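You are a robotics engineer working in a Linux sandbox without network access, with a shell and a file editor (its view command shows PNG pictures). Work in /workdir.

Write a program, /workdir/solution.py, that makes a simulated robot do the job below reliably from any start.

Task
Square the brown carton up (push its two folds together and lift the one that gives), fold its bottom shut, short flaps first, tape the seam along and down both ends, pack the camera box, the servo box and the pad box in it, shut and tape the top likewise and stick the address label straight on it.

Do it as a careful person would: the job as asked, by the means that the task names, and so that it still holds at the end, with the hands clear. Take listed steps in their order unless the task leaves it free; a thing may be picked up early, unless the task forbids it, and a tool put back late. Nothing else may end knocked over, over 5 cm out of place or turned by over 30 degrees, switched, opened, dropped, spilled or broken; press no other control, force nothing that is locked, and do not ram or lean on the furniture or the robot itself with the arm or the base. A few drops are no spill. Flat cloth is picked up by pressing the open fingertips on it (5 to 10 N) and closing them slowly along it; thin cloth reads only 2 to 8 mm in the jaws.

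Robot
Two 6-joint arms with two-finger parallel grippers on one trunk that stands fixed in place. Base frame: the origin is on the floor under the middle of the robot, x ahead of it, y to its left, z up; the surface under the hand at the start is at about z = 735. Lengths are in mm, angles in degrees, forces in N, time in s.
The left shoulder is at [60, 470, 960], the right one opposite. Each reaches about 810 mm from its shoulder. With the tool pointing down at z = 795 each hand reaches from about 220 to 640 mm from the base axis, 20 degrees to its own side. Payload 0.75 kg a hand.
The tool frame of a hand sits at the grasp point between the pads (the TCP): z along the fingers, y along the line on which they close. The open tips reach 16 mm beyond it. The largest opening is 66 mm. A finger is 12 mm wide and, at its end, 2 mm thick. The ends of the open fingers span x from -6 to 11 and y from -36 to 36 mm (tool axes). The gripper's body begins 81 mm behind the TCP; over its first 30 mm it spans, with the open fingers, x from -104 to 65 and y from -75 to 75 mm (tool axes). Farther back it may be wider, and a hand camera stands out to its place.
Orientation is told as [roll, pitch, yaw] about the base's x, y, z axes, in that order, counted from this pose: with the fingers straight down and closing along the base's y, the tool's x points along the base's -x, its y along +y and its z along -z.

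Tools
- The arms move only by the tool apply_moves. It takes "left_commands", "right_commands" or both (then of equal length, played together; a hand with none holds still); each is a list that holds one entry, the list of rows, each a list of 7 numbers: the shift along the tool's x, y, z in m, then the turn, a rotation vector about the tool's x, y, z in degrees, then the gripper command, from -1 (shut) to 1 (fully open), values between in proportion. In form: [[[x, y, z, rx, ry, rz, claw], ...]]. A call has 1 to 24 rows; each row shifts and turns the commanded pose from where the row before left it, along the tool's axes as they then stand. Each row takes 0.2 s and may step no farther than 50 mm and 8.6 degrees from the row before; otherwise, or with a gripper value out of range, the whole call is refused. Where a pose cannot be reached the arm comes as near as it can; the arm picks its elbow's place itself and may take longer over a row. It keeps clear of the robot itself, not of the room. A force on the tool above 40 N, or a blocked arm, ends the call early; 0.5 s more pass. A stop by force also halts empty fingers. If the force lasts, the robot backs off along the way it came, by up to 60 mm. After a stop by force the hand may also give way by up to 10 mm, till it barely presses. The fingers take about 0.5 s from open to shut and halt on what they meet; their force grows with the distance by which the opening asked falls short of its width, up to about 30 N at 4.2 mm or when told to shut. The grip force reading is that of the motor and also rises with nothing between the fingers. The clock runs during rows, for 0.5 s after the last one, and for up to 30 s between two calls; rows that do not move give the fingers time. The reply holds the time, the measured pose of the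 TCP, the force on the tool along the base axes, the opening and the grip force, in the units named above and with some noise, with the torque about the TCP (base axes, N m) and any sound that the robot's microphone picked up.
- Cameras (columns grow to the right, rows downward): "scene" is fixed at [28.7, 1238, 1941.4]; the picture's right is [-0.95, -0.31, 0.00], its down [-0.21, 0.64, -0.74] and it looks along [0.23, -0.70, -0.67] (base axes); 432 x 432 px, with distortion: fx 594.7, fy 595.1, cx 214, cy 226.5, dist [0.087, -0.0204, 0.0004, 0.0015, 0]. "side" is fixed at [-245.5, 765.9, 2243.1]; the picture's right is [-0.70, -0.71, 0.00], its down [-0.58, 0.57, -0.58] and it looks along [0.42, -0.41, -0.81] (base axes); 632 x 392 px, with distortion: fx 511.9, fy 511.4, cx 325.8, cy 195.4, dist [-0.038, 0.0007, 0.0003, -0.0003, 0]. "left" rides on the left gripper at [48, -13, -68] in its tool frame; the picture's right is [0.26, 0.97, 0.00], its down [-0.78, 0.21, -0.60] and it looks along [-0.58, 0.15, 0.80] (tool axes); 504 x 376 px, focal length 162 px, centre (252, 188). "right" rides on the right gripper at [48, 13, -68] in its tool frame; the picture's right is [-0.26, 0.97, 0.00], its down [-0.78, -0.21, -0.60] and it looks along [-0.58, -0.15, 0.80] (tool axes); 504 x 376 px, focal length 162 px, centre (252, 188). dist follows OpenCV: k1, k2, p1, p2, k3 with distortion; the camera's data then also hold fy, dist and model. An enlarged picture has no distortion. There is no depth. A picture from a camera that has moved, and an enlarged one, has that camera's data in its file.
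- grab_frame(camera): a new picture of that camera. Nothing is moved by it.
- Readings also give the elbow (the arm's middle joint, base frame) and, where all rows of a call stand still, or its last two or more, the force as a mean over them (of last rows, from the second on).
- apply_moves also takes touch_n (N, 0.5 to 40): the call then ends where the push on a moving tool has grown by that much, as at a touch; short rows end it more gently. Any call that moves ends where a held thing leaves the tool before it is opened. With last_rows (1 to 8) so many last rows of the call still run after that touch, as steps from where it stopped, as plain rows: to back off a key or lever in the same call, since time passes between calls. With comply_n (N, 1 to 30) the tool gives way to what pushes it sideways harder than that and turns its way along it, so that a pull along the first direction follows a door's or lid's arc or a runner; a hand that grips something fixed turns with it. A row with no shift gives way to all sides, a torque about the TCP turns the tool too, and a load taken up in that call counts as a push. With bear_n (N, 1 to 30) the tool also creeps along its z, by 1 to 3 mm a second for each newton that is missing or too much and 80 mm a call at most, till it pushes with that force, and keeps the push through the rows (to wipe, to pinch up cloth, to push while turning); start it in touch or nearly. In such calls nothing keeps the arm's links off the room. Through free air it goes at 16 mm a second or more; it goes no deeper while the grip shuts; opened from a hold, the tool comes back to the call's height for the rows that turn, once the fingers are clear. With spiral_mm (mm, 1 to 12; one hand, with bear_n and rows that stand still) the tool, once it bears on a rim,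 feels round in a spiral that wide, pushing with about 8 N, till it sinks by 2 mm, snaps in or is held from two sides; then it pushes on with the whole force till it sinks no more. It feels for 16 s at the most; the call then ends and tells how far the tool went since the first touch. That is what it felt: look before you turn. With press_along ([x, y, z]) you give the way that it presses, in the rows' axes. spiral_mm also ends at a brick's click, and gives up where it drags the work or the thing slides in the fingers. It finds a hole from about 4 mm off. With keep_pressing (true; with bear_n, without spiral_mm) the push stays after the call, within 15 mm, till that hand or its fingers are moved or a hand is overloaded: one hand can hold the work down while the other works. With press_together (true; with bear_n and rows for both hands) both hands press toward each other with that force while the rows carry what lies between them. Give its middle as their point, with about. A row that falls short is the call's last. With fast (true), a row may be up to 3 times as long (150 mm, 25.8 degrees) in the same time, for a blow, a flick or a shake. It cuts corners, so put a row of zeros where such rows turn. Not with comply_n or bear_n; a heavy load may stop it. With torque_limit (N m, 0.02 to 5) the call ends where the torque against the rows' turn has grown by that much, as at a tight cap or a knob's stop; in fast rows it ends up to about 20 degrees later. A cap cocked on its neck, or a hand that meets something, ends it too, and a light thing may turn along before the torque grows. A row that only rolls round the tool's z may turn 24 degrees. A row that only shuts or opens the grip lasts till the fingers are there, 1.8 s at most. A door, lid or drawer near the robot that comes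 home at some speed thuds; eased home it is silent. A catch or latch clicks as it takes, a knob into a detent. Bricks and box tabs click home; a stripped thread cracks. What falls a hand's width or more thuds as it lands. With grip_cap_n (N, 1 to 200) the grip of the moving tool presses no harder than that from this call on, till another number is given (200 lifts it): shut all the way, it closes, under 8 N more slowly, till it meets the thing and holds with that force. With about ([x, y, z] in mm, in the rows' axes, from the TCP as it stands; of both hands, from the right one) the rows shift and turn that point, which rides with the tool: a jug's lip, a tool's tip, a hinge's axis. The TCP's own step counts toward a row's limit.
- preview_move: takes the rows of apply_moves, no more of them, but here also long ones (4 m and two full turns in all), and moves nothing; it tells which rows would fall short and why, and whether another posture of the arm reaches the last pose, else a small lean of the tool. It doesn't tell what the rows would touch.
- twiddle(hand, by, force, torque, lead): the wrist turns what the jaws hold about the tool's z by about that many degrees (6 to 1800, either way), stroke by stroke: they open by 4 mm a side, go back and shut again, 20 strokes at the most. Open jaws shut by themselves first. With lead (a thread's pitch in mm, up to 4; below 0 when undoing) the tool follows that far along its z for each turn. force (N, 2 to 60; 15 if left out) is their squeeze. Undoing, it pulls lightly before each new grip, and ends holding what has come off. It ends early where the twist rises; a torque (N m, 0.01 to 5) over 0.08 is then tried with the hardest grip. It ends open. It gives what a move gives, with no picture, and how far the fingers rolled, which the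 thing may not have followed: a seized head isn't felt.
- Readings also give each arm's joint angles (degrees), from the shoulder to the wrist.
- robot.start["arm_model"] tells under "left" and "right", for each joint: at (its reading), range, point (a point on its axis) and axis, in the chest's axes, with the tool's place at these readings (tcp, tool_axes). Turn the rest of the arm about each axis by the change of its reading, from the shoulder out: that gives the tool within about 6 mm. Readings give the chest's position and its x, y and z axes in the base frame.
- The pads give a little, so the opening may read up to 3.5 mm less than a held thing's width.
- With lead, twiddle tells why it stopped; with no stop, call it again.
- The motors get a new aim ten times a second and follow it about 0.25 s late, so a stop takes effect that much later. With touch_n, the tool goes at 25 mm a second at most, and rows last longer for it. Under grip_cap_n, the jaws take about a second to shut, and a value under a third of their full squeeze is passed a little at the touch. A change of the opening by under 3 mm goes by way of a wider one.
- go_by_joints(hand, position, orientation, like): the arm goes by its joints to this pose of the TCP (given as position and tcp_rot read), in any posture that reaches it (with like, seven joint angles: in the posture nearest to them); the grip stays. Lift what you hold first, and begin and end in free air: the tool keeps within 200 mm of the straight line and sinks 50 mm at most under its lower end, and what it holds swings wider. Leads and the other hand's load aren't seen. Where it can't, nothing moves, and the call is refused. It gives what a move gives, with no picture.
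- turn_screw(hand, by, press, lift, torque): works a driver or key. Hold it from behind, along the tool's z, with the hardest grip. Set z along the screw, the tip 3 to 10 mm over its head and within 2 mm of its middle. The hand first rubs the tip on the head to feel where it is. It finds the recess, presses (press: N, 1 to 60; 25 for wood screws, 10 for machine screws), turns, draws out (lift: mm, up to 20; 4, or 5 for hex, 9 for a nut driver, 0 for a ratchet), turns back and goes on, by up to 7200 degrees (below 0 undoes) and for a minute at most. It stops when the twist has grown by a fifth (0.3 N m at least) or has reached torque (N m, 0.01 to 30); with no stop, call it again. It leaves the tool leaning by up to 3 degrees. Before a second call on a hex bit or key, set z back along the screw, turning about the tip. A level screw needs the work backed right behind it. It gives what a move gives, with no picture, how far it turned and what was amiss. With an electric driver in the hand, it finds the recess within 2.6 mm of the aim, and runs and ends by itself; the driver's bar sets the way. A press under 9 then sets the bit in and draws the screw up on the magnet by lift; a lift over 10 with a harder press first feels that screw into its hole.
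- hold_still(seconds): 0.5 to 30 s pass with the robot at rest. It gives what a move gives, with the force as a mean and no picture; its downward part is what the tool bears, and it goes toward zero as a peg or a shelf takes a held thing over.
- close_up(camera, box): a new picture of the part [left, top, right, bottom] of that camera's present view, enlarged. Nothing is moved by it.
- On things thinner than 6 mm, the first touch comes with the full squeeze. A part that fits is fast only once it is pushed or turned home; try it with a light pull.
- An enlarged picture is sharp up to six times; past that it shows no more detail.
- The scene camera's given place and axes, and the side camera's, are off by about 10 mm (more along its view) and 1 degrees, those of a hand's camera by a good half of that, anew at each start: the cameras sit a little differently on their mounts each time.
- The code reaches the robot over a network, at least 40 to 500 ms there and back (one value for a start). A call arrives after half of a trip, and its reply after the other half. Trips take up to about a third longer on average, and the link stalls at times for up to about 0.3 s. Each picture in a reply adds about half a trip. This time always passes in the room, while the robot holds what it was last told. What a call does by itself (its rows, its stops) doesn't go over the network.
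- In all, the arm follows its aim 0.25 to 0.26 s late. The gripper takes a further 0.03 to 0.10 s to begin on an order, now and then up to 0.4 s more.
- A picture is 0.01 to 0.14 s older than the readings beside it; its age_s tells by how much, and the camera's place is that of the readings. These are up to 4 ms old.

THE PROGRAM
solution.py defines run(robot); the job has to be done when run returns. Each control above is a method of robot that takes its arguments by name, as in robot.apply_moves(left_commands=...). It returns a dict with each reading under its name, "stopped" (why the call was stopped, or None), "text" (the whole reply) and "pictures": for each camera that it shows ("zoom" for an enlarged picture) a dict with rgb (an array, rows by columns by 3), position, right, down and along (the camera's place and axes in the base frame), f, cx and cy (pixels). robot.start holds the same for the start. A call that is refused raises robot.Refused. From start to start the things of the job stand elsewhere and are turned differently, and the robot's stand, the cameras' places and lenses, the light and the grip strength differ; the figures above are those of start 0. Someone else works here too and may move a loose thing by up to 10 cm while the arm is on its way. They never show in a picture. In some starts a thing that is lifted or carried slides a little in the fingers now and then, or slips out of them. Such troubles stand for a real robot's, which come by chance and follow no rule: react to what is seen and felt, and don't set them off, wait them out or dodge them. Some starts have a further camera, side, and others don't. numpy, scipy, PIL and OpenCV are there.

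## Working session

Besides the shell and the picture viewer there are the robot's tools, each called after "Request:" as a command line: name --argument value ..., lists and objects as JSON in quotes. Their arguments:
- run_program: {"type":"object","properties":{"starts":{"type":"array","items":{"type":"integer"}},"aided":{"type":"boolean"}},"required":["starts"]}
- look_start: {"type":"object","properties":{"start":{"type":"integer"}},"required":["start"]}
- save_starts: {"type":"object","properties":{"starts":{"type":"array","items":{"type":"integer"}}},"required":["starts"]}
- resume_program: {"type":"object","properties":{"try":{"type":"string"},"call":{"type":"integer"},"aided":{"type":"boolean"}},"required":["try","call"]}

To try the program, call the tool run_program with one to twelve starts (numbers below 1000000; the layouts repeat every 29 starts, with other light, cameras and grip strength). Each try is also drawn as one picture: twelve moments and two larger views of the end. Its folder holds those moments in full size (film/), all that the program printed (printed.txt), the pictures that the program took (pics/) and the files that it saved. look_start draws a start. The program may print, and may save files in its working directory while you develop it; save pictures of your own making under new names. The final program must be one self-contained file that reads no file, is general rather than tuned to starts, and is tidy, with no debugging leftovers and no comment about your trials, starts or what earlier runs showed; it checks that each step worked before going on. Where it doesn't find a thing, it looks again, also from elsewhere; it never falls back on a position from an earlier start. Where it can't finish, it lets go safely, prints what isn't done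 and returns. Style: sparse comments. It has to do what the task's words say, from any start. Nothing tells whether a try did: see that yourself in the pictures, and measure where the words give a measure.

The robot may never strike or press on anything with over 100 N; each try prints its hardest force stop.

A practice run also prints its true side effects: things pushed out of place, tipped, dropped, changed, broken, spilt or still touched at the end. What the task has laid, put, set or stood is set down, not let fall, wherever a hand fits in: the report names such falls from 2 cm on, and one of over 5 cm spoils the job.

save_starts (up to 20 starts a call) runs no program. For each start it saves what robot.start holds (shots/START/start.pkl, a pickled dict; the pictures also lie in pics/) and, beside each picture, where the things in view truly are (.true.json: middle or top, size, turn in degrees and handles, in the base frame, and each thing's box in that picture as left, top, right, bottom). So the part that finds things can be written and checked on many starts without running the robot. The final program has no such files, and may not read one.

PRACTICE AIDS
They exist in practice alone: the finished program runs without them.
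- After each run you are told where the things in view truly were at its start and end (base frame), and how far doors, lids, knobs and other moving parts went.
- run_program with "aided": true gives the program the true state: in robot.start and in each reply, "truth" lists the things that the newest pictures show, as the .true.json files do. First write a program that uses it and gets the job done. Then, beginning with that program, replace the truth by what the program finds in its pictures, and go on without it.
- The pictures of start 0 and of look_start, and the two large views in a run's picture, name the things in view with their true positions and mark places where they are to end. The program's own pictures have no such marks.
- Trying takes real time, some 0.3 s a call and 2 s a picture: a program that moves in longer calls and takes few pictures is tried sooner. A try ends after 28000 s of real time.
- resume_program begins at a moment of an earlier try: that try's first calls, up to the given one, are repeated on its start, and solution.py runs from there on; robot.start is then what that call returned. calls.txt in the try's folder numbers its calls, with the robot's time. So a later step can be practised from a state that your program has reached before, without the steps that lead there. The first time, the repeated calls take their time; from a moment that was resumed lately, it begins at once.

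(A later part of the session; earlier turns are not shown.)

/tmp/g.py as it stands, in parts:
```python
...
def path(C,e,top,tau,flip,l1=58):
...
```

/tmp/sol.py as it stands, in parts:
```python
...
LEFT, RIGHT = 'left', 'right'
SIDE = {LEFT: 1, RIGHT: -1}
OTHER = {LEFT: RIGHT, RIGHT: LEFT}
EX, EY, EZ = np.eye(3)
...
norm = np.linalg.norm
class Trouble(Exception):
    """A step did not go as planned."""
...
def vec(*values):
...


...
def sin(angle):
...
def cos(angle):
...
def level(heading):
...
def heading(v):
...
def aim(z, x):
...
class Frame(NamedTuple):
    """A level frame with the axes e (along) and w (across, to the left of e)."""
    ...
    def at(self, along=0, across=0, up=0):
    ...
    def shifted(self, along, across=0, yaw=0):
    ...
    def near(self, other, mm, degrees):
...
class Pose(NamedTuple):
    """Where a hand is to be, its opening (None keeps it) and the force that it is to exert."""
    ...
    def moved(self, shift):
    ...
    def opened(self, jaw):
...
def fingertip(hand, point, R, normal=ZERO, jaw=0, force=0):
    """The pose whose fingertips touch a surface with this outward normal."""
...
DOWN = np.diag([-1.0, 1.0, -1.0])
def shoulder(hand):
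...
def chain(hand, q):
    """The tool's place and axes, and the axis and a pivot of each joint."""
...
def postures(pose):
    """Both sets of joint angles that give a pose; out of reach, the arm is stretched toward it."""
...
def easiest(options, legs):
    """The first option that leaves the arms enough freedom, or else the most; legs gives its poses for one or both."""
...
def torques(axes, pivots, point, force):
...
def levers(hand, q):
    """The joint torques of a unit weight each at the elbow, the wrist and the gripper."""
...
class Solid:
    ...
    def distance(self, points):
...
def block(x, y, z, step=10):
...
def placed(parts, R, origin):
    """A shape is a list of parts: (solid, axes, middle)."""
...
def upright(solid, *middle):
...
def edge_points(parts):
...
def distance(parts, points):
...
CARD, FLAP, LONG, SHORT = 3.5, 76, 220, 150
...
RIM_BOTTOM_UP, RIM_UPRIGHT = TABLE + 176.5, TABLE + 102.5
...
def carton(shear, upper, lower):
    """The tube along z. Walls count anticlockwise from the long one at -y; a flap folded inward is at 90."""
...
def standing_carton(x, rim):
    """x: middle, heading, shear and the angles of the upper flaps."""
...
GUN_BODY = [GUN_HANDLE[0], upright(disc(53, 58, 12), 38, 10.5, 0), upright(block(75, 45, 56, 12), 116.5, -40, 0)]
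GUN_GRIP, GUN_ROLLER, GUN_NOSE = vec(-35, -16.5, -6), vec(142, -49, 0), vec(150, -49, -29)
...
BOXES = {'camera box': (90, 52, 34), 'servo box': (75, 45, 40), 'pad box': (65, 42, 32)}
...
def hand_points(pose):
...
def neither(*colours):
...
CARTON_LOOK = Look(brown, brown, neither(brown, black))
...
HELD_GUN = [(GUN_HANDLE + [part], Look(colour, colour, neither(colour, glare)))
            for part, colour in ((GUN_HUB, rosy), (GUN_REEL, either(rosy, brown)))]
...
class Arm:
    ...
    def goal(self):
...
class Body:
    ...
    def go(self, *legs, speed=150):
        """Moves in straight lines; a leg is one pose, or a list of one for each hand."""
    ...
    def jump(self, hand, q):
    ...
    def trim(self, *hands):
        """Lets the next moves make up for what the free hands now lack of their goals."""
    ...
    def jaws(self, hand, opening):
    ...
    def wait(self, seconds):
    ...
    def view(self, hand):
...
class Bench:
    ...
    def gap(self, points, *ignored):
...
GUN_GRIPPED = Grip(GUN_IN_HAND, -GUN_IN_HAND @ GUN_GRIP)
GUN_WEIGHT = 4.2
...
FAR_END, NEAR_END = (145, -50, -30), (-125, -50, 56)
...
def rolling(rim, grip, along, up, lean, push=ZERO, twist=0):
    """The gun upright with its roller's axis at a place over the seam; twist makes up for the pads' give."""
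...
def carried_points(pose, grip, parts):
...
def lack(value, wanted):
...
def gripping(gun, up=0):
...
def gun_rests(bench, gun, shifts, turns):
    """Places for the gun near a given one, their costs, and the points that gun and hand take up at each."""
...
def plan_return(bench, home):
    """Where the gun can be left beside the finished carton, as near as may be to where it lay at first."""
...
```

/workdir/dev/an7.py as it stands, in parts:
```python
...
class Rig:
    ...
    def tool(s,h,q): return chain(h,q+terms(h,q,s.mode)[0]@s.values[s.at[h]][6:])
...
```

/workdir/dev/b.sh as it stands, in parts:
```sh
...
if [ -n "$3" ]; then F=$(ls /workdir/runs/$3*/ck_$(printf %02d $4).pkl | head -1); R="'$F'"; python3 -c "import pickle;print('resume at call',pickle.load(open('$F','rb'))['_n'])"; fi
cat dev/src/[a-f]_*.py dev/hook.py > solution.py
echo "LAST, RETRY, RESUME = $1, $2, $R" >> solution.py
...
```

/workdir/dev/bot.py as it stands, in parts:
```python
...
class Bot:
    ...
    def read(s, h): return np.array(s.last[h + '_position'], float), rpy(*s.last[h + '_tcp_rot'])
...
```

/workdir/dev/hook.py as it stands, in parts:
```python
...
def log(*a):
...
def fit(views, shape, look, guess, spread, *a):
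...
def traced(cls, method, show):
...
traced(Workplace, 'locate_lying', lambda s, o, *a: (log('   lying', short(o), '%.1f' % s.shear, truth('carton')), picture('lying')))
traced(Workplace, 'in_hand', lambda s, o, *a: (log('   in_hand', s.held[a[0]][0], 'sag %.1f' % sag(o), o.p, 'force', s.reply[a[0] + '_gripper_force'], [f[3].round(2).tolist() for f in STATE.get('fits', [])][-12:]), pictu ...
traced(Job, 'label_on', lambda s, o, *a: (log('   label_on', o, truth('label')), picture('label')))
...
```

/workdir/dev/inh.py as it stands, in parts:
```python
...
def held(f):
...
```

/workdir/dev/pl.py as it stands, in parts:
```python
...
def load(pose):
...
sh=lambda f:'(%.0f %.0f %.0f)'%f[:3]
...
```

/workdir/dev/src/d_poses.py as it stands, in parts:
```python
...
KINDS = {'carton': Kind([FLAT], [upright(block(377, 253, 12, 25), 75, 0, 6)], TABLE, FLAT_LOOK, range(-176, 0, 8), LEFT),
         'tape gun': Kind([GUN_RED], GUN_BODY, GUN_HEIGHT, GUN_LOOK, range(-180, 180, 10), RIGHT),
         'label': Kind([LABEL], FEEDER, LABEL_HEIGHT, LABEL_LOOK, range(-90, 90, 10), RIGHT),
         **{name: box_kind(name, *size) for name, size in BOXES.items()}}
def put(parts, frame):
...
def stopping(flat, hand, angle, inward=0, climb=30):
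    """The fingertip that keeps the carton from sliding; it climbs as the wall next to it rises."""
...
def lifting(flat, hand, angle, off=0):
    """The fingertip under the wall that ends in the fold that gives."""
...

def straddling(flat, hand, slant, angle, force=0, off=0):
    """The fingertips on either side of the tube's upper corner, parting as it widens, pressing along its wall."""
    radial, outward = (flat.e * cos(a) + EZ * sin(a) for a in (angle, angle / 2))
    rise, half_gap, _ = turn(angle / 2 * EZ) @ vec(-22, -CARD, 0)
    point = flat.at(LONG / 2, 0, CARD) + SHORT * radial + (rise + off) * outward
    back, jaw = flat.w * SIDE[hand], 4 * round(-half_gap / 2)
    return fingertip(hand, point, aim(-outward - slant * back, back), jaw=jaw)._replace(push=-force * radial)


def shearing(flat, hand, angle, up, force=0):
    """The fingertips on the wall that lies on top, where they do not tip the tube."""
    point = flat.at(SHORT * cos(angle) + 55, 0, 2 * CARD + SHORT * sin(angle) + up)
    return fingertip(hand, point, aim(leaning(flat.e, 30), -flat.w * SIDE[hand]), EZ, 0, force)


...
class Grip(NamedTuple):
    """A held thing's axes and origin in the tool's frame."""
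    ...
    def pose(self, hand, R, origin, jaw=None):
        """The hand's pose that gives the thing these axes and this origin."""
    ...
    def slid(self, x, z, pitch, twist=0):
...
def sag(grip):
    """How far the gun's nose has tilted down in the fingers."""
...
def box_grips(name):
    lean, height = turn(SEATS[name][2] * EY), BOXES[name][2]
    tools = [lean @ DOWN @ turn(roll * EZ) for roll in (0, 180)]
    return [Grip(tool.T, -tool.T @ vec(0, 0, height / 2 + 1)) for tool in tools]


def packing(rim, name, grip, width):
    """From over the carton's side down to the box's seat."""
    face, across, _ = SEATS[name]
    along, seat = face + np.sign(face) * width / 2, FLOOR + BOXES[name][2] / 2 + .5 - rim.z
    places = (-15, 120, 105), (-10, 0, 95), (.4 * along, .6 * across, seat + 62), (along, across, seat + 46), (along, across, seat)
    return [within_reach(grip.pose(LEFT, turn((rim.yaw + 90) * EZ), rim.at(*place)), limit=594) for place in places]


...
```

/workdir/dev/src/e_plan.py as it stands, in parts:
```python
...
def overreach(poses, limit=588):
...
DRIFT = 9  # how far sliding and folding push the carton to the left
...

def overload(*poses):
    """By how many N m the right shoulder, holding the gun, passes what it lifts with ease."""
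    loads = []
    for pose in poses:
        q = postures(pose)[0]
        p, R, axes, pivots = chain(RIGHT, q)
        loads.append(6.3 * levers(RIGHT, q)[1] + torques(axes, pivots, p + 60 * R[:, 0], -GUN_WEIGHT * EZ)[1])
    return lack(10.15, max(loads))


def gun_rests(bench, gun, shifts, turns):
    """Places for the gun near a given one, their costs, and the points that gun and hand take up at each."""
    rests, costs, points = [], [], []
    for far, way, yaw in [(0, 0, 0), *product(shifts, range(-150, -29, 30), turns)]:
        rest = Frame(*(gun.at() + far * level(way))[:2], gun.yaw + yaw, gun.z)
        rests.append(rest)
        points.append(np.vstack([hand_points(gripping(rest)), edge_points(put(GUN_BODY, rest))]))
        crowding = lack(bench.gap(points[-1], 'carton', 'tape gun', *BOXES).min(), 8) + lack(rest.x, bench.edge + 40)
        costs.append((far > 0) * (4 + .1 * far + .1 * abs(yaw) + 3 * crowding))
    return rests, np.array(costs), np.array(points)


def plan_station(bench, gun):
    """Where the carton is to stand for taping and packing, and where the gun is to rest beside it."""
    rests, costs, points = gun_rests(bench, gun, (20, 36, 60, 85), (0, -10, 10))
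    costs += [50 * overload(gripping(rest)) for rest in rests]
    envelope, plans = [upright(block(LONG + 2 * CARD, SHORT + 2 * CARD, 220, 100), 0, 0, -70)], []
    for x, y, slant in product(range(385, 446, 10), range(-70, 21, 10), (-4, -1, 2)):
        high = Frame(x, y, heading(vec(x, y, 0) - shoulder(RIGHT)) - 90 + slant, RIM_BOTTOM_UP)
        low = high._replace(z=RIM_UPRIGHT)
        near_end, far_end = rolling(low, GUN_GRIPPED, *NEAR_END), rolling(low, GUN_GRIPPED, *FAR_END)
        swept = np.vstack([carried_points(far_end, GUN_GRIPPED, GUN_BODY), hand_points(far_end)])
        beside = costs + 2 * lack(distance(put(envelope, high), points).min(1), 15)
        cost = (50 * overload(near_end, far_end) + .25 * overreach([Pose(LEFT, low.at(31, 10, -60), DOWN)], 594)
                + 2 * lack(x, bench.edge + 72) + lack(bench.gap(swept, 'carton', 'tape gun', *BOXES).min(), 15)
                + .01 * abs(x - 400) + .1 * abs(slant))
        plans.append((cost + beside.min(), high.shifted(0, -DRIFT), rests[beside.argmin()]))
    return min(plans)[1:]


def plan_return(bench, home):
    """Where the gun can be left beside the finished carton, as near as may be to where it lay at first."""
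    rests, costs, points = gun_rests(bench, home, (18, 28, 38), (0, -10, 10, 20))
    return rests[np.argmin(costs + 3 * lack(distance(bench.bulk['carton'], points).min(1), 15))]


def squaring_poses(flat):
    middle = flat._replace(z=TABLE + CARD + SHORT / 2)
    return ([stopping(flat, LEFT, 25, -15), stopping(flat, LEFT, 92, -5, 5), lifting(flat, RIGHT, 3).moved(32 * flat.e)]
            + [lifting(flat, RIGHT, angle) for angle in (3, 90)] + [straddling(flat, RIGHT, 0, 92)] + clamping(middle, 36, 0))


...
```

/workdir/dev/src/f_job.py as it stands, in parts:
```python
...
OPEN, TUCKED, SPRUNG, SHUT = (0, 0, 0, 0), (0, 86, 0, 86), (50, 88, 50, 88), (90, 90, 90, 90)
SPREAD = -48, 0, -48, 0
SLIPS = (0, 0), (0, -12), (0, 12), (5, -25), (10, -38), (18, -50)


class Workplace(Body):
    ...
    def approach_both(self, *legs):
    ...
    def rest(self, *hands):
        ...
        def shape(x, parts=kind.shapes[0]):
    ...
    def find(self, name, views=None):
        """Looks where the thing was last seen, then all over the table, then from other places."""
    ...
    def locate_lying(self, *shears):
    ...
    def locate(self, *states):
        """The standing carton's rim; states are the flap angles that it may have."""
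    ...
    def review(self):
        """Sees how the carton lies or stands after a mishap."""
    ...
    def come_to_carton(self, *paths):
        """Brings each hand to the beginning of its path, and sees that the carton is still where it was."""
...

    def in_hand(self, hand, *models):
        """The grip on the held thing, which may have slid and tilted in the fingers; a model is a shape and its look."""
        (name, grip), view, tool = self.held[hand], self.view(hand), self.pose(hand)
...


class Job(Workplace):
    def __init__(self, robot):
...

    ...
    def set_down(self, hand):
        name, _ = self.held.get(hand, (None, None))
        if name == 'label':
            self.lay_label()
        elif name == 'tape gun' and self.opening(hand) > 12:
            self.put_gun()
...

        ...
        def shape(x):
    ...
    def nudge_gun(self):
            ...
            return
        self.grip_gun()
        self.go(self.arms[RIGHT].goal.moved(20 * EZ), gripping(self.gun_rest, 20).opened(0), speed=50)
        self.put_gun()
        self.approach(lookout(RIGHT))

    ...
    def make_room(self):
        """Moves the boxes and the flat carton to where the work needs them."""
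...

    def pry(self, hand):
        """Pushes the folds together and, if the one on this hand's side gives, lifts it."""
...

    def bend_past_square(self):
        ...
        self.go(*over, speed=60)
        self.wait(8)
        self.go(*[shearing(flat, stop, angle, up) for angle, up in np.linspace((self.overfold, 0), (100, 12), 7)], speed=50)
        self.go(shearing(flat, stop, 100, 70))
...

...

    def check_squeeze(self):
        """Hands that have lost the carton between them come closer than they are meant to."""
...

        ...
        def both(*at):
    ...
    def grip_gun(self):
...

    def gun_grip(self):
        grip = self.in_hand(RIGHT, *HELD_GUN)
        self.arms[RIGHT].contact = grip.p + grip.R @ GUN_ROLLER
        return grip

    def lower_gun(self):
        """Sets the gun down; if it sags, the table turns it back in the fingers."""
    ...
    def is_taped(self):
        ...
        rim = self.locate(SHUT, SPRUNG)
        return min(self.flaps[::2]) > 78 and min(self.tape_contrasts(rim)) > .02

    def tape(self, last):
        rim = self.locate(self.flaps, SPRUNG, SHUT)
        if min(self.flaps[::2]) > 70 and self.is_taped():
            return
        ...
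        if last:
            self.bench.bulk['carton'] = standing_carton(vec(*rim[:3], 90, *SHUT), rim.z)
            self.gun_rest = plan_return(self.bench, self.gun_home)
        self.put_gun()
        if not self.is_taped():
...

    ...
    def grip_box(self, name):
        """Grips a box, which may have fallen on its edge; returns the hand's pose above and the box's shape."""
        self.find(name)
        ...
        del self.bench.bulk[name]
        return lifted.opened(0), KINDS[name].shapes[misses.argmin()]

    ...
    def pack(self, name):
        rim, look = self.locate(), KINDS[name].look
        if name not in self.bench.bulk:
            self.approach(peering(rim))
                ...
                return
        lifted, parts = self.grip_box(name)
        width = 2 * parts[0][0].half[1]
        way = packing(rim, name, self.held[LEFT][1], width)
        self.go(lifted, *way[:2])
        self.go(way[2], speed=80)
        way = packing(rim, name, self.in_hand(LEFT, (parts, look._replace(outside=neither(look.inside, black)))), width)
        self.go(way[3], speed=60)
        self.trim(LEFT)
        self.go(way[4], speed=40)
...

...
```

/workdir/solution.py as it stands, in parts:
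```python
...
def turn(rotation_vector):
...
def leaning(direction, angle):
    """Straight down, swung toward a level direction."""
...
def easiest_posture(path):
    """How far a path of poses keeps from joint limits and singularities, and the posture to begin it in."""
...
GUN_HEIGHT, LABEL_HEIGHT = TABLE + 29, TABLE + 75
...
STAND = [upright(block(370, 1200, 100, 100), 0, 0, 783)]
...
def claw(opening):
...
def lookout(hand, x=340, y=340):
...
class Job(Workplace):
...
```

View /workdir/runs/103_start9/film.png

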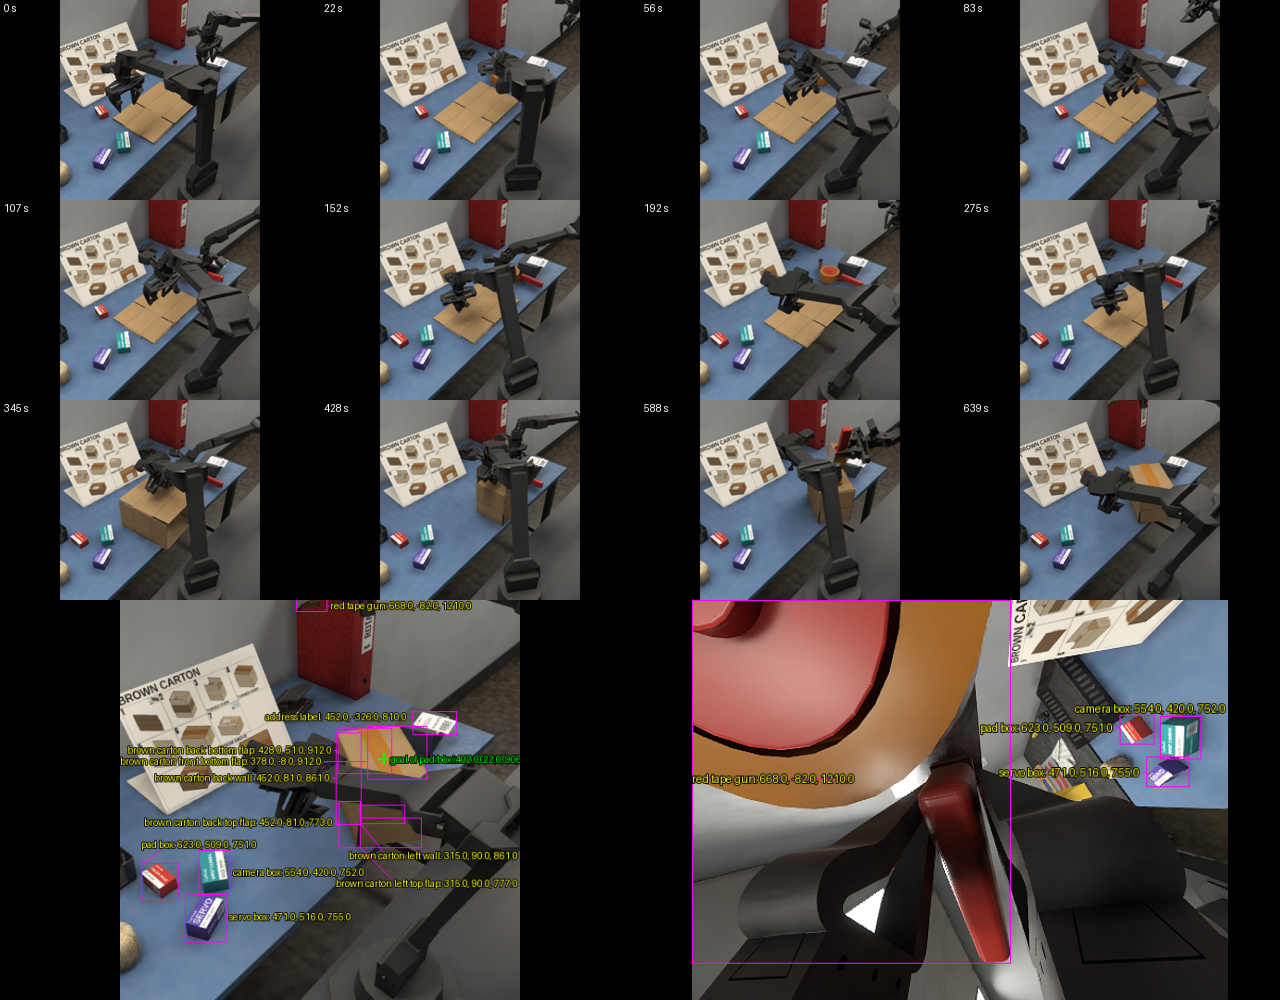

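```bash
cd /workdir; cat > /tmp/ed.py <<'E'
import sys; sys.path.insert(0,'dev'); from sub import sub
s=open('dev/src/d_poses.py').read()
a=s.index('def straddling'); b=s.index('def shearing')
s=s[:a]+'''def straddling(flat, hand, slant, angle, sink=0, force=0, off=0):
    """The open hand at the tube's upper corner: one fingertip on the wall, the other over the top till it sinks."""
    def radial(angle):
        return flat.e * cos(angle) + EZ * sin(angle)

    corner, back = flat.at(LONG / 2, 0, CARD) + SHORT * radial(angle), flat.w * SIDE[hand]
    lower = corner - 16 * radial(max(angle, 46)) + CARD * radial(angle - 90)
    point = lower + 24 * radial(136) + off * radial(46) - sink * EZ
    return fingertip(hand, point, aim(-radial(46) - slant * back, back), jaw=48)._replace(push=-force * EZ)


'''+s[b:]
open('dev/src/d_poses.py','w').write(s)
sub('d','''    return [Grip(tool.T, -tool.T @ vec(0, 0, height / 2 + 1)) for tool in tools]''','''    return [Grip(tool.T, -tool.T @ vec(0, 0, 33 - height / 2)) for tool in tools]''')
sub('d','''(.4 * along, .6 * across, seat + 62), (along, across, seat + 46), (along, across, seat)''','''(.4 * along, .6 * across, seat + 66), (along, across, seat + 48), (along, across, seat)''')
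sub('d','''FLOOR + BOXES[name][2] / 2 + .5 - rim.z''','''FLOOR + BOXES[name][2] / 2 - rim.z''')
s=open('dev/src/f_job.py').read()
a=s.index('    def pry(self'); b=s.index('    def check_squeeze')
s=s[:a]+'''    def pry(self, hand, squeeze):
        """Pushes the folds together and, if the one on this hand's side gives, lifts it."""
        self.make_room()
        flat, stop = self.carton if hand == RIGHT else self.carton.shifted(SHORT, 0, 180), OTHER[hand]
        apart = [stopping(flat, stop, 0, -18), lifting(flat, hand, 2.5).moved(30 * flat.e)]
        above = [pose.moved(55 * EZ) for pose in apart]
        opening = [[stopping(flat, stop, 0, squeeze), lifting(flat, hand, angle)] for angle in (2.5, *range(5, 41, 5))]
        rise = [[stopping(flat, stop, angle), lifting(flat, hand, angle)] for angle in range(45, 96, 5)]
        self.approach_both(above, apart, rise[-1])
        if not self.find('carton').near(self.carton, 5, 2):
            return
        self.go([pose.moved(10 * EZ) for pose in apart], speed=60)
        self.trim(*SIDE)
        self.go(apart, *opening, speed=28)
        x, support = fit(self.look(flat.at(75, 0, 50), 300), lying_carton, CARTON_LOOK, (*flat[:3], 36), (4, 4, 2, 15))
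        if x[3] < 20 or support.max() < .4:
            self.go(*opening[::-1], apart, above, speed=60)
            self.rest()
            self.review()
            return
        self.go(*rise, speed=80)
        self.carton = flat._replace(yaw=self.carton.yaw)
        self.wait(4)
        self.go(*rise[:0:-1], [stopping(flat, stop, 50, -20), lifting(flat, hand, 35)], speed=80)
        self.go([above[0], lifting(flat, hand, 35).moved(50 * flat.e)])
        self.rest()
        self.locate_lying(90 + 45 * SIDE[hand], 90 + 65 * SIDE[hand], 90 + 88 * SIDE[hand])

    def bend_past_square(self):
        """Bends the open tube so far that it springs back to square."""
        hand = RIGHT if self.shear < 90 else LEFT
        flat, stop, start = self.carton.shifted(0, 0, 180 * (hand == LEFT)), OTHER[hand], 85 - abs(self.shear - 90)
        slant = easiest((0, -.2, .2, .7), lambda slant: [[straddling(flat, hand, slant, a)] for a in (start, 70, 92)])
        apart = [stopping(flat, stop, start, -22, 5), straddling(flat, hand, slant, start, off=45)]
        rise = [[stopping(flat, stop, angle, -5, 5), straddling(flat, hand, slant, angle, sink)]
                for angle, sink in np.linspace((start, 0), (92, 10), 10)]
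        over = [shearing(flat, stop, angle, 0, force) for angle, force in np.linspace((92, 12), (self.overfold, 5), 9)]
        away = rise[-1][0].moved(25 * EZ - 60 * flat.e)
        self.come_to_carton([apart[0].moved(50 * EZ), apart[0], rise[-1][0], away, over[0], over[-1]],
                            [apart[1].moved(20 * EZ), apart[1], rise[-1][1]])
        self.go([apart[0].moved(8 * EZ), apart[1]], speed=80)
        self.trim(stop)
        self.go(apart, *rise, straddling(flat, hand, slant, 92, 14, 13), speed=60)
        self.go(away, away.moved(150 * EZ), shearing(flat, stop, 92, 30), shearing(flat, stop, 92, 10))
        self.go(shearing(flat, stop, 92, 1), over[0], speed=30)
        self.go(straddling(flat, hand, slant, 92, 14))
        self.jaws(hand, 66)
        self.go(straddling(flat, hand, slant, 92, 14, off=70).opened(66), speed=80)
        self.go(*over, speed=60)
        self.wait(8)
        self.go(*[shearing(flat, stop, angle, up) for angle, up in np.linspace((self.overfold, 0), (100, 12), 7)], speed=50)
        self.go(shearing(flat, stop, 100, 70))
        self.rest()
        self.locate_lying(90, 70, 110, self.shear)
        self.overfold = np.clip(self.overfold + (self.shear - 90) * SIDE[hand], 120, 150)

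    def square(self):
        for hand, squeeze in (RIGHT, 7), (RIGHT, 10), (RIGHT, 13), (LEFT, 7), (RIGHT, 13), (LEFT, 13), (RIGHT, 13):
            if abs(self.shear - 90) < 5:
                return
            if sin(self.shear) < .4:
                self.pry(hand, squeeze)
            else:
                self.bend_past_square()
        raise Trouble('the carton does not stay square')

'''+s[b:]
open('dev/src/f_job.py','w').write(s)
sub('f','''        self.wait(8)
        self.go(both(30, -5)''','''        self.wait(HOLD)
        self.go(both(30, -5)''')
sub('f','''SPREAD = -48, 0, -48, 0
''','''SPREAD = -48, 0, -48, 0
HOLD = 13
''')
sub('f','min(self.flaps[::2]) > 78 and','min(self.flaps[::2]) > 65 and')
sub('f','if min(self.flaps[::2]) > 70 and self.is_taped():','if min(self.flaps[::2]) > 65 and self.is_taped():')
# boxes: no in-hand fit
sub('f','''        rim, look = self.locate(), KINDS[name].look
''','''        rim = self.locate()
''')
sub('f','''        lifted, parts = self.grip_box(name)
        width = 2 * parts[0][0].half[1]
        way =''','''        lifted, width = self.grip_box(name)
        way =''')
sub('f','''        self.go(way[2], speed=80)
        way = packing(rim, name, self.in_hand(LEFT, (parts, look._replace(outside=neither(look.inside, black)))), width)
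        self.go(way[3], speed=60)
''','''        self.check_hold(LEFT)
        self.go(*way[2:4], speed=70)
        self.check_hold(LEFT)
''')
sub('f','''returns the hand's pose above and the box's shape."""''','''returns the hand's pose above it and the width held."""''')
sub('f','KINDS[name].shapes[misses.argmin()]','BOXES[name][1 + misses.argmin()]')
s=open('dev/src/f_job.py').read()
a=s.index('    def in_hand(self'); b=s.index('class Job')
s=s[:a]+'''    def check_hold(self, hand):
        if self.opening(hand) < 12:
            raise Trouble(f'the {self.held[hand][0]} has slipped out of the fingers')

    def gun_grip(self):
        """The grip on the gun, which may have slid and tilted in the fingers."""
        self.check_hold(RIGHT)
        (name, grip), view, tool = self.held[RIGHT], self.view(RIGHT), self.pose(RIGHT)
        fits = [fit([view], lambda x: placed(placed(parts, *grip.slid(*x)), tool.R, tool.p), look,
                    (along, 0, pitch, 0), (6, 3, 6, 1), (12, 8, 4, 2, 1))
                for (parts, look), (along, pitch) in product(HELD_GUN, SLIPS)]
        x, support = max(fits, key=lambda f: f[1][0] - .003 * abs(f[0][2]))
        if support[0] > .35 and np.abs(x[:3]).max() > 1.2:
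            grip = grip.slid(*x[:3])
        self.held[RIGHT], self.arms[RIGHT].contact = (name, grip), grip.p + grip.R @ GUN_ROLLER
        return grip


'''+s[b:]
open('dev/src/f_job.py','w').write(s)
sub('f','''    def gun_grip(self):
        grip = self.in_hand(RIGHT, *HELD_GUN)
        self.arms[RIGHT].contact = grip.p + grip.R @ GUN_ROLLER
        return grip

''','')
sub('f','''        name, _ = self.held.get(hand, (None, None))
''','''        name, _ = self.held.get(hand, (None, None))
        if name and norm(self.pose(hand).p - self.arms[hand].goal.p) > 35:
            self.jump(hand, self.arms[hand].q)
''')
sub('f','''        self.grip_gun()
        self.go(self.arms[RIGHT].goal.moved(20 * EZ), gripping(self.gun_rest, 20).opened(0), speed=50)
''','''        self.grip_gun()
        up = 20 if self.places['tape gun'].near(self.gun_rest, 100, 30) else 180
        self.go(self.arms[RIGHT].goal.moved(up * EZ), gripping(self.gun_rest, up).opened(0), speed=40 + up / 2)
''')
sub('e','''    return lack(10.15, max(loads))''','''    return lack(10.15, max(loads)) + 2 * lack(10.6, max(loads))''')
sub('e','''    """By how many N m the right shoulder, holding the gun, passes what it lifts with ease."""''','''    """How far the load on the right shoulder, holding the gun, passes what it lifts with ease (N m)."""''')
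sub('e','range(-150, -29, 30), turns','range(-150, -29, 15), turns')
sub('e','(20, 36, 60, 85), (0, -10, 10))','(20, 36, 60, 85, 290, 330, 370), (0, -10, 10))')
sub('e','''    rests, costs, points = gun_rests(bench, home, (18, 28, 38), (0, -10, 10, 20))
''','''    rests, costs, points = gun_rests(bench, home, (18, 30, 42, 60, 80), (0, -10, 10, 20))
    costs += [30 * (not rest.near(home, 45, 25)) for rest in rests]
''')
s=open('dev/hook.py').read()
s=s.replace("traced(Workplace, 'in_hand', lambda s, o, *a: (log('   in_hand', s.held[a[0]][0], 'sag %.1f' % sag(o), o.p, 'force', s.reply[a[0] + '_gripper_force']","traced(Workplace, 'gun_grip', lambda s, o, *a: (log('   in_hand', 'sag %.1f' % sag(o), o.p, 'force', s.reply['right_gripper_force']")
open('dev/hook.py','w').write(s)
E
python3 /tmp/ed.py && cat >> dev/pl.py <<'E'
    B.bulk['carton']=standing_carton(vec(*low[:3],90,*SHUT),low.z); r=plan_return(B,P['tape gun']); pts=np.vstack([hand_points(gripping(r)), edge_points(put(GUN_BODY, r))])
    print('      return',sh(r),'moved %.0f'%norm(r.at()-P['tape gun'].at()),'clear %.0f'%distance(B.bulk['carton'],pts).min(),'load %.2f'%load(gripping(r)))
E
python3 dev/pl.py
```

```text
0 edge 225.0 gun (435 -273 -5) label (496 -444 -9) -> st (380 -27 -37) rest (435 -273 -5) far 10.06 near 10.16 rest 7.88 gap 44 3.1s
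      return (435 -273 -5) moved 0 clear 64 load 7.88
1 edge 240.0 gun (515 -129 6) label (415 -287 2) -> st (380 -27 -37) rest (350 -415 -4) far 10.06 near 10.16 rest 5.37 gap 8 3.0s
      return (551 -150 16) moved 42 clear 14 load 11.14
2 edge 240.0 gun (480 -206 7) label (500 -428 26) -> st (380 -17 -36) rest (480 -206 7) far 10.20 near 10.30 rest 9.33 gap 70 2.9s
      return (480 -206 7) moved 0 clear 17 load 9.33
3 edge 150.0 gun (480 -276 4) label (373 -462 19) -> st (380 -27 -37) rest (480 -276 4) far 10.06 near 10.16 rest 8.68 gap 30 2.4s
      return (480 -276 4) moved 0 clear 72 load 8.68
4 edge 335.0 gun (547 -181 3) label (504 -330 1) -> st (399 -37 -39) rest (542 -200 -7) far 10.13 near 10.23 rest 10.44 gap 10 2.2s
      return (556 -197 3) moved 18 clear 23 load 10.72
5 edge 235.0 gun (455 -257 7) label (328 -450 9) -> st (380 -27 -37) rest (455 -257 7) far 10.06 near 10.16 rest 8.40 gap 37 2.2s
      return (455 -257 7) moved 0 clear 53 load 8.40
6 edge 340.0 gun (543 -192 2) label (497 -341 -0) -> st (409 -37 -40) rest (543 -212 -8) far 10.23 near 10.34 rest 10.34 gap 10 2.3s
      return (552 -207 2) moved 18 clear 20 load 10.54
8 edge 340.0 gun (536 -233 -8) label (490 -415 13) -> st (409 -47 -41) rest (536 -233 -8) far 10.10 near 10.20 rest 10.03 gap 38 2.3s
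      return (536 -233 -8) moved 0 clear 20 load 10.03
9 edge 340.0 gun (529 -138 -10) label (453 -329 11) -> st (409 -57 -41) rest (604 -418 -0) far 9.97 near 10.07 rest 10.40 gap 7 2.3s
      return (586 -194 10) moved 80 clear 25 load 11.29
10 edge 235.0 gun (444 -183 2) label (403 -333 0) -> st (380 -7 -36) rest (475 -201 2) far 10.34 near 10.44 rest 9.30 gap 9 2.2s
      return (444 -201 2) moved 18 clear 15 load 8.78
12 edge 190.0 gun (462 -250 8) label (448 -426 -12) -> st (380 -27 -37) rest (462 -250 8) far 10.06 near 10.16 rest 8.59 gap 34 2.3s
      return (462 -250 8) moved 0 clear 47 load 8.59
13 edge 290.0 gun (493 -285 2) label (450 -432 -0) -> st (380 -27 -37) rest (493 -285 2) far 10.06 near 10.16 rest 8.83 gap 23 2.2s
      return (493 -285 2) moved 0 clear 80 load 8.83
15 edge 280.0 gun (548 -268 -4) label (386 -457 8) -> st (380 -27 -37) rest (548 -268 -4) far 10.06 near 10.16 rest 9.96 gap 43 2.1s
      return (548 -268 -4) moved 0 clear 81 load 9.96
16 edge 235.0 gun (511 -332 -0) label (397 -484 2) -> st (380 -37 -37) rest (511 -332 -0) far 9.92 near 10.02 rest 8.85 gap 27 2.2s
      return (511 -332 -0) moved 0 clear 116 load 8.85
```

```bash
cd /workdir; cat > /tmp/ed.py <<'E'
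s=open('dev/src/e_plan.py').read()
a=s.index('def overload'); b=s.index('def squaring_poses')
s=s[:a]+'''def overload(*poses):
    """A cost for the load on the right shoulder as it holds the gun; at about 11 N m it cannot lift it."""
    loads = []
    for pose in poses:
        q = postures(pose)[0]
        p, R, axes, pivots = chain(RIGHT, q)
        loads.append(6.3 * levers(RIGHT, q)[1] + torques(axes, pivots, p + 60 * R[:, 0], -GUN_WEIGHT * EZ)[1])
    return 30 * lack(10.15, max(loads)) + 200 * lack(10.6, max(loads))


def gun_rests(bench, gun, shifts, turns, toll):
    """Places for the gun near a given one, at a toll beyond a shift of 45; returns what picks one beside a shape."""
    rests, costs, points = [], [], []
    for far, way, yaw in [(0, 0, 0), *product(shifts, range(-150, -29, 15), turns)]:
        rest = Frame(*(gun.at() + far * level(way))[:2], gun.yaw + yaw, gun.z)
        rests.append(rest)
        points.append(np.vstack([hand_points(gripping(rest)), edge_points(put(GUN_BODY, rest))]))
        crowding = lack(bench.gap(points[-1], 'carton', 'tape gun', *BOXES).min(), 8) + lack(rest.x, bench.edge + 40)
        costs.append((far > 0) * (4 + .15 * far + .1 * abs(yaw) + 3 * crowding) + toll * (far > 45))
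    return rests, np.array(costs), np.array(points)


def envelope(rim):
    return put([upright(block(LONG + 2 * CARD, SHORT + 2 * CARD, 200, 100), 0, 0, CARD - 100)], rim)


def plan_station(bench, gun):
    """Where the carton is to stand for taping and packing, and where the gun is to rest beside it."""
    return None


'''+s[b:]
E
cat > /tmp/ed.py <<'E'
s=open('dev/src/e_plan.py').read()
a=s.index('def overload'); b=s.index('def squaring_poses')
s=s[:a]+'''def overload(*poses):
    """A cost for the load on the right shoulder as it holds the gun; near 11 N m it cannot lift it any more."""
    loads = []
    for pose in poses:
        q = postures(pose)[0]
        p, R, axes, pivots = chain(RIGHT, q)
        loads.append(6.3 * levers(RIGHT, q)[1] + torques(axes, pivots, p + 60 * R[:, 0], -GUN_WEIGHT * EZ)[1])
    return 30 * lack(10.15, max(loads)) + 200 * lack(10.6, max(loads))


class GunRests:
    """Places for the gun: where it lies, or shifted and turned from there."""

    def __init__(self, bench, gun, shifts, extra_cost):
        self.places, self.costs, self.points = [], [], []
        for far, way, yaw in [(0, 0, 0), *product(shifts, range(-150, -29, 15), (0, -10, 10))]:
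            place = Frame(*(gun.at() + far * level(way))[:2], gun.yaw + yaw, gun.z)
            points = np.vstack([hand_points(gripping(place)), edge_points(put(GUN_BODY, place))])
            crowding = lack(bench.gap(points, 'carton', 'tape gun', *BOXES).min(), 8) + lack(place.x, bench.edge + 40)
            self.places.append(place)
            self.points.append(points)
            self.costs.append((far > 0) * (4 + .15 * far + .1 * abs(yaw) + 3 * crowding) + extra_cost(place, far))

    def beside(self, rim, height):
        """The lowest cost, and its place, beside a carton that rises so far above this rim."""
        carton = put([upright(block(LONG + 2 * CARD, SHORT + 2 * CARD, 300, 100), 0, 0, height - 150)], rim)
        costs = self.costs + 2 * lack(distance(carton, np.array(self.points)).min(1), 15)
        return costs.min(), self.places[costs.argmin()]


def last_rests(bench, home):
    """Where the gun may be left in the end: no farther than 5 cm from where it lay at first, if that can be."""
    return GunRests(bench, home, (18, 30, 42, 60), lambda place, far: .1 * overload(gripping(place)) + 30 * (far > 45))


def plan_station(bench, gun):
    """Where the carton is to stand for taping and packing, and where the gun is to rest meanwhile."""
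    rests = GunRests(bench, gun, (20, 36, 60, 85, 290, 330, 370), lambda place, far: overload(gripping(place)))
    returns, plans = last_rests(bench, gun), []
    for x, y, slant in product(range(385, 446, 10), range(-70, 21, 10), (-4, -1, 2)):
        rim = Frame(x, y, heading(vec(x, y, 0) - shoulder(RIGHT)) - 90 + slant, RIM_UPRIGHT)
        near_end, far_end = rolling(rim, GUN_GRIPPED, *NEAR_END), rolling(rim, GUN_GRIPPED, *FAR_END)
        swept = np.vstack([carried_points(far_end, GUN_GRIPPED, GUN_BODY), hand_points(far_end)])
        cost, rest = rests.beside(rim, 114)
        cost += (overload(near_end, far_end) + .5 * returns.beside(rim, CARD)[0]
                 + .25 * overreach([Pose(LEFT, rim.at(31, 10, -60), DOWN)], 594) + 2 * lack(x, bench.edge + 72)
                 + lack(bench.gap(swept, 'carton', 'tape gun', *BOXES).min(), 15) + .01 * abs(x - 400) + .1 * abs(slant))
        plans.append((cost, rim.shifted(0, -DRIFT)._replace(z=RIM_BOTTOM_UP), rest))
    return min(plans)[1:]


'''+s[b:]
open('dev/src/e_plan.py','w').write(s)
import sys; sys.path.insert(0,'dev'); from sub import sub
sub('f','''            self.bench.bulk['carton'] = standing_carton(vec(*rim[:3], 90, *SHUT), rim.z)
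            self.gun_rest = plan_return(self.bench, self.gun_home)
''','''            _, self.gun_rest = last_rests(self.bench, self.gun_home).beside(rim, CARD)
''')
E
python3 /tmp/ed.py; sed -i "s/r=plan_return(B,P\['tape gun'\])/r=last_rests(B,P['tape gun']).beside(low,CARD)[1]/" dev/pl.py; python3 dev/pl.py
```

```text
0 edge 225.0 gun (435 -273 -5) label (496 -444 -9) -> st (380 -27 -37) rest (435 -273 -5) far 10.06 near 10.16 rest 7.88 gap 44 3.5s
      return (435 -273 -5) moved 0 clear 64 load 7.88
1 edge 240.0 gun (515 -129 6) label (415 -287 2) -> st (380 3 -35) rest (524 -164 -4) far 10.48 near 10.58 rest 10.51 gap -0 3.7s
      return (530 -155 -4) moved 30 clear 16 load 10.71
2 edge 240.0 gun (480 -206 7) label (500 -428 26) -> st (380 -17 -36) rest (480 -206 7) far 10.20 near 10.30 rest 9.33 gap 70 4.4s
      return (480 -206 7) moved 0 clear 17 load 9.33
3 edge 150.0 gun (480 -276 4) label (373 -462 19) -> st (380 -27 -37) rest (480 -276 4) far 10.06 near 10.16 rest 8.68 gap 30 4.3s
      return (480 -276 4) moved 0 clear 72 load 8.68
4 edge 335.0 gun (547 -181 3) label (504 -330 1) -> st (399 -17 -38) rest (533 -195 3) far 10.40 near 10.50 rest 10.33 gap 10 4.6s
      return (547 -181 3) moved 0 clear 18 load 10.72
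5 edge 235.0 gun (455 -257 7) label (328 -450 9) -> st (380 -27 -37) rest (455 -257 7) far 10.06 near 10.16 rest 8.40 gap 37 3.8s
      return (455 -257 7) moved 0 clear 53 load 8.40
6 edge 340.0 gun (543 -192 2) label (497 -341 -0) -> st (409 -17 -39) rest (533 -209 -8) far 10.50 near 10.61 rest 10.19 gap 11 3.6s
      return (543 -192 2) moved 0 clear 15 load 10.53
8 edge 340.0 gun (536 -233 -8) label (490 -415 13) -> st (409 -47 -41) rest (536 -233 -8) far 10.10 near 10.20 rest 10.03 gap 38 3.5s
      return (536 -233 -8) moved 0 clear 20 load 10.03
9 edge 340.0 gun (529 -138 -10) label (453 -329 11) -> st (390 -7 -36) rest (514 -196 -10) far 10.44 near 10.54 rest 10.01 gap 8 4.1s
      return (529 -180 -10) moved 42 clear 19 load 10.44
10 edge 235.0 gun (444 -183 2) label (403 -333 0) -> st (380 3 -35) rest (427 -193 2) far 10.48 near 10.58 rest 8.60 gap 17 3.7s
      return (428 -192 2) moved 18 clear 18 load 8.64
12 edge 190.0 gun (462 -250 8) label (448 -426 -12) -> st (380 -27 -37) rest (462 -250 8) far 10.06 near 10.16 rest 8.59 gap 34 4.1s
      return (462 -250 8) moved 0 clear 47 load 8.59
13 edge 290.0 gun (493 -285 2) label (450 -432 -0) -> st (380 -27 -37) rest (493 -285 2) far 10.06 near 10.16 rest 8.83 gap 23 3.5s
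      return (493 -285 2) moved 0 clear 80 load 8.83
15 edge 280.0 gun (548 -268 -4) label (386 -457 8) -> st (380 -27 -37) rest (548 -268 -4) far 10.06 near 10.16 rest 9.96 gap 43 3.8s
      return (548 -268 -4) moved 0 clear 81 load 9.96
16 edge 235.0 gun (511 -332 -0) label (397 -484 2) -> st (380 -37 -37) rest (511 -332 -0) far 9.92 near 10.02 rest 8.85 gap 27 3.4s
      return (511 -332 -0) moved 0 clear 116 load 8.85
```

```bash
cd /workdir; cat > /tmp/ed.py <<'E'
import sys; sys.path.insert(0,'dev'); from sub import sub
sub('e','def overload(*poses):','def overload(*poses, limit=10.45):')
sub('e','30 * lack(10.15, max(loads)) + 200 * lack(10.6, max(loads))','60 * lack(limit, max(loads)) + 150 * lack(limit + .3, max(loads))')
sub('e','overload(near_end, far_end) +','overload(near_end, far_end, limit=10.15) +')
sub('e','(-4, -1, 2)','(-3, -.5, 2)')
sub('e','2 * lack(x, bench.edge + 72)','4 * lack(x, bench.edge + 72)')
E
python3 /tmp/ed.py; python3 dev/pl.py
```

```text
0 edge 225.0 gun (435 -273 -5) label (496 -444 -9) -> st (380 -27 -36) rest (435 -273 -5) far 10.11 near 10.12 rest 7.88 gap 44 3.2s
      return (435 -273 -5) moved 0 clear 65 load 7.88
1 edge 240.0 gun (515 -129 6) label (415 -287 2) -> st (380 -7 -35) rest (533 -160 -4) far 10.38 near 10.40 rest 10.70 gap 6 3.4s
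      return (544 -158 -4) moved 42 clear 24 load 10.91
2 edge 240.0 gun (480 -206 7) label (500 -428 26) -> st (380 -17 -36) rest (480 -206 7) far 10.24 near 10.26 rest 9.33 gap 70 4.2s
      return (480 -206 7) moved 0 clear 17 load 9.33
3 edge 150.0 gun (480 -276 4) label (373 -462 19) -> st (380 -27 -36) rest (480 -276 4) far 10.11 near 10.12 rest 8.68 gap 30 4.2s
      return (480 -276 4) moved 0 clear 73 load 8.68
4 edge 335.0 gun (547 -181 3) label (504 -330 1) -> st (399 -37 -39) rest (542 -200 -7) far 10.17 near 10.19 rest 10.44 gap 10 4.5s
      return (547 -199 -7) moved 18 clear 19 load 10.54
5 edge 235.0 gun (455 -257 7) label (328 -450 9) -> st (380 -27 -36) rest (455 -257 7) far 10.11 near 10.12 rest 8.40 gap 37 4.4s
      return (455 -257 7) moved 0 clear 53 load 8.40
6 edge 340.0 gun (543 -192 2) label (497 -341 -0) -> st (409 -47 -40) rest (548 -211 -8) far 10.15 near 10.16 rest 10.44 gap 10 4.2s
      return (555 -205 -8) moved 18 clear 16 load 10.63
8 edge 340.0 gun (536 -233 -8) label (490 -415 13) -> st (409 -47 -40) rest (536 -233 -8) far 10.15 near 10.16 rest 10.03 gap 38 4.0s
      return (536 -233 -8) moved 0 clear 20 load 10.03
9 edge 340.0 gun (529 -138 -10) label (453 -329 11) -> st (409 -27 -39) rest (545 -196 -10) far 10.41 near 10.43 rest 10.54 gap 2 4.6s
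      return (550 -174 -10) moved 42 clear 7 load 10.85
10 edge 235.0 gun (444 -183 2) label (403 -333 0) -> st (380 -7 -35) rest (434 -200 2) far 10.38 near 10.40 rest 8.63 gap 10 4.2s
      return (444 -201 2) moved 18 clear 16 load 8.78
12 edge 190.0 gun (462 -250 8) label (448 -426 -12) -> st (380 -27 -36) rest (462 -250 8) far 10.11 near 10.12 rest 8.59 gap 34 4.4s
      return (462 -250 8) moved 0 clear 47 load 8.59
13 edge 290.0 gun (493 -285 2) label (450 -432 -0) -> st (380 -27 -36) rest (493 -285 2) far 10.11 near 10.12 rest 8.83 gap 23 4.0s
      return (493 -285 2) moved 0 clear 81 load 8.83
15 edge 280.0 gun (548 -268 -4) label (386 -457 8) -> st (380 -27 -36) rest (548 -268 -4) far 10.11 near 10.12 rest 9.96 gap 43 3.3s
      return (548 -268 -4) moved 0 clear 81 load 9.96
16 edge 235.0 gun (511 -332 -0) label (397 -484 2) -> st (380 -37 -37) rest (511 -332 -0) far 9.97 near 9.98 rest 8.85 gap 27 4.3s
      return (511 -332 -0) moved 0 clear 116 load 8.85
```

```bash
cd /workdir; cat >> dev/pl.py <<'E'
    c=put([upright(block(LONG + 2 * CARD, SHORT + 2 * CARD, 300, 100), 0, 0, 114 - 150)], low); print('      rest clear %.0f'%distance(c,np.vstack([hand_points(gripping(rest)), edge_points(put(GUN_BODY, rest))])).min())
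E
python3 dev/pl.py | paste - - - | cut -c1-260 | awk '{print $1, $(NF)}' | tr '\n' ';'
```

```text
0 63;1 15;2 15;3 70;4 15;5 50;6 14;8 19;9 14;10 14;12 44;13 79;15 80;16 114;
```

```bash
cd /workdir; cat > /tmp/ed.py <<'E'
import sys; sys.path.insert(0,'dev'); from sub import sub
sub('e','''            crowding = lack(bench.gap(points, 'carton', 'tape gun', *BOXES).min(), 8) + lack(place.x, bench.edge + 40)
''','''            crowding = lack(bench.gap(points, 'carton', 'tape gun', *BOXES).min(), 9) + lack(place.x, bench.edge + 40)
''')
sub('e','+ 3 * crowding)','+ crowding ** 2)')
E
python3 /tmp/ed.py; python3 dev/pl.py | paste - - - | cut -c1-260 | grep -E "^(1|4|6|9|10) "
dev/b.sh 0 0; cat >> solution.py <<'E'

def run(robot):
    job = Job(robot); out = []
    def pinch(label, roll, tilt, along, up, lean):
        R = aim(leaning(label.e, lean) * cos(tilt) + label.w * sin(tilt), label.w) @ turn(roll * EZ)
        return fingertip(RIGHT, label.at(along, 0, up), R, jaw=24)
    job.jaws(RIGHT, 24)
    for x, y, yaw in (329, -453, 9), (329, -453, -20), (329, -400, 9), (360, -480, 0):
        label = Frame(x, y, yaw, LABEL_HEIGHT)
        for tilt, lean, roll in product((40, 60, 75), (58, 40, 25), (0, 180)):
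            a, b = pinch(label, roll, tilt, -62, 120, lean), pinch(label, roll, tilt, -62, -15, lean)
            ease, q = easiest_posture([a, b])
            if ease < 0: print(x, y, yaw, tilt, lean, roll, 'ease', round(ease)); continue
            if not job.jump(RIGHT, q) and not (job.jump(RIGHT, postures(lookout(RIGHT))[0]) and job.jump(RIGHT, q)):
                print(x, y, yaw, tilt, lean, roll, 'refused'); continue
            d = job.arms[RIGHT].command.R.T @ vec(0, 0, -.135)
            r = robot.preview_move(right_commands=[[[*(d / 18).tolist(), 0, 0, 0, claw(24)]] * 18])
            print(x, y, yaw, tilt, lean, roll, 'ease', round(ease), q.round(), 'stand', distance(STAND, hand_points(b)).min().round(), r['text'][:260].replace('\n', ' '))
E
```

```text
1 edge 240.0 gun (515 -129 6) label (415 -287 2) -> st (380 -7 -35) rest (533 -160 -4) far 10.38 near 10.40 rest 10.70 gap 6 3.8s	      return (536 -150 -4) moved 30 clear 13 load 10.86	      rest clear 15
4 edge 335.0 gun (547 -181 3) label (504 -330 1) -> st (399 -37 -39) rest (542 -200 -7) far 10.17 near 10.19 rest 10.44 gap 10 3.1s	      return (547 -199 -7) moved 18 clear 19 load 10.54	      rest clear 15
6 edge 340.0 gun (543 -192 2) label (497 -341 -0) -> st (409 -47 -40) rest (548 -211 -8) far 10.15 near 10.16 rest 10.44 gap 10 4.3s	      return (555 -205 -8) moved 18 clear 16 load 10.63	      rest clear 14
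9 edge 340.0 gun (529 -138 -10) label (453 -329 11) -> st (409 -47 -40) rest (604 -418 -0) far 10.15 near 10.16 rest 10.40 gap 7 4.8s	      return (529 -168 -0) moved 30 clear -1 load 10.56	      rest clear 207
10 edge 235.0 gun (444 -183 2) label (403 -333 0) -> st (380 -7 -35) rest (434 -200 2) far 10.38 near 10.40 rest 8.63 gap 10 4.3s	      return (444 -201 2) moved 18 clear 16 load 8.78	      rest clear 14
built None
```

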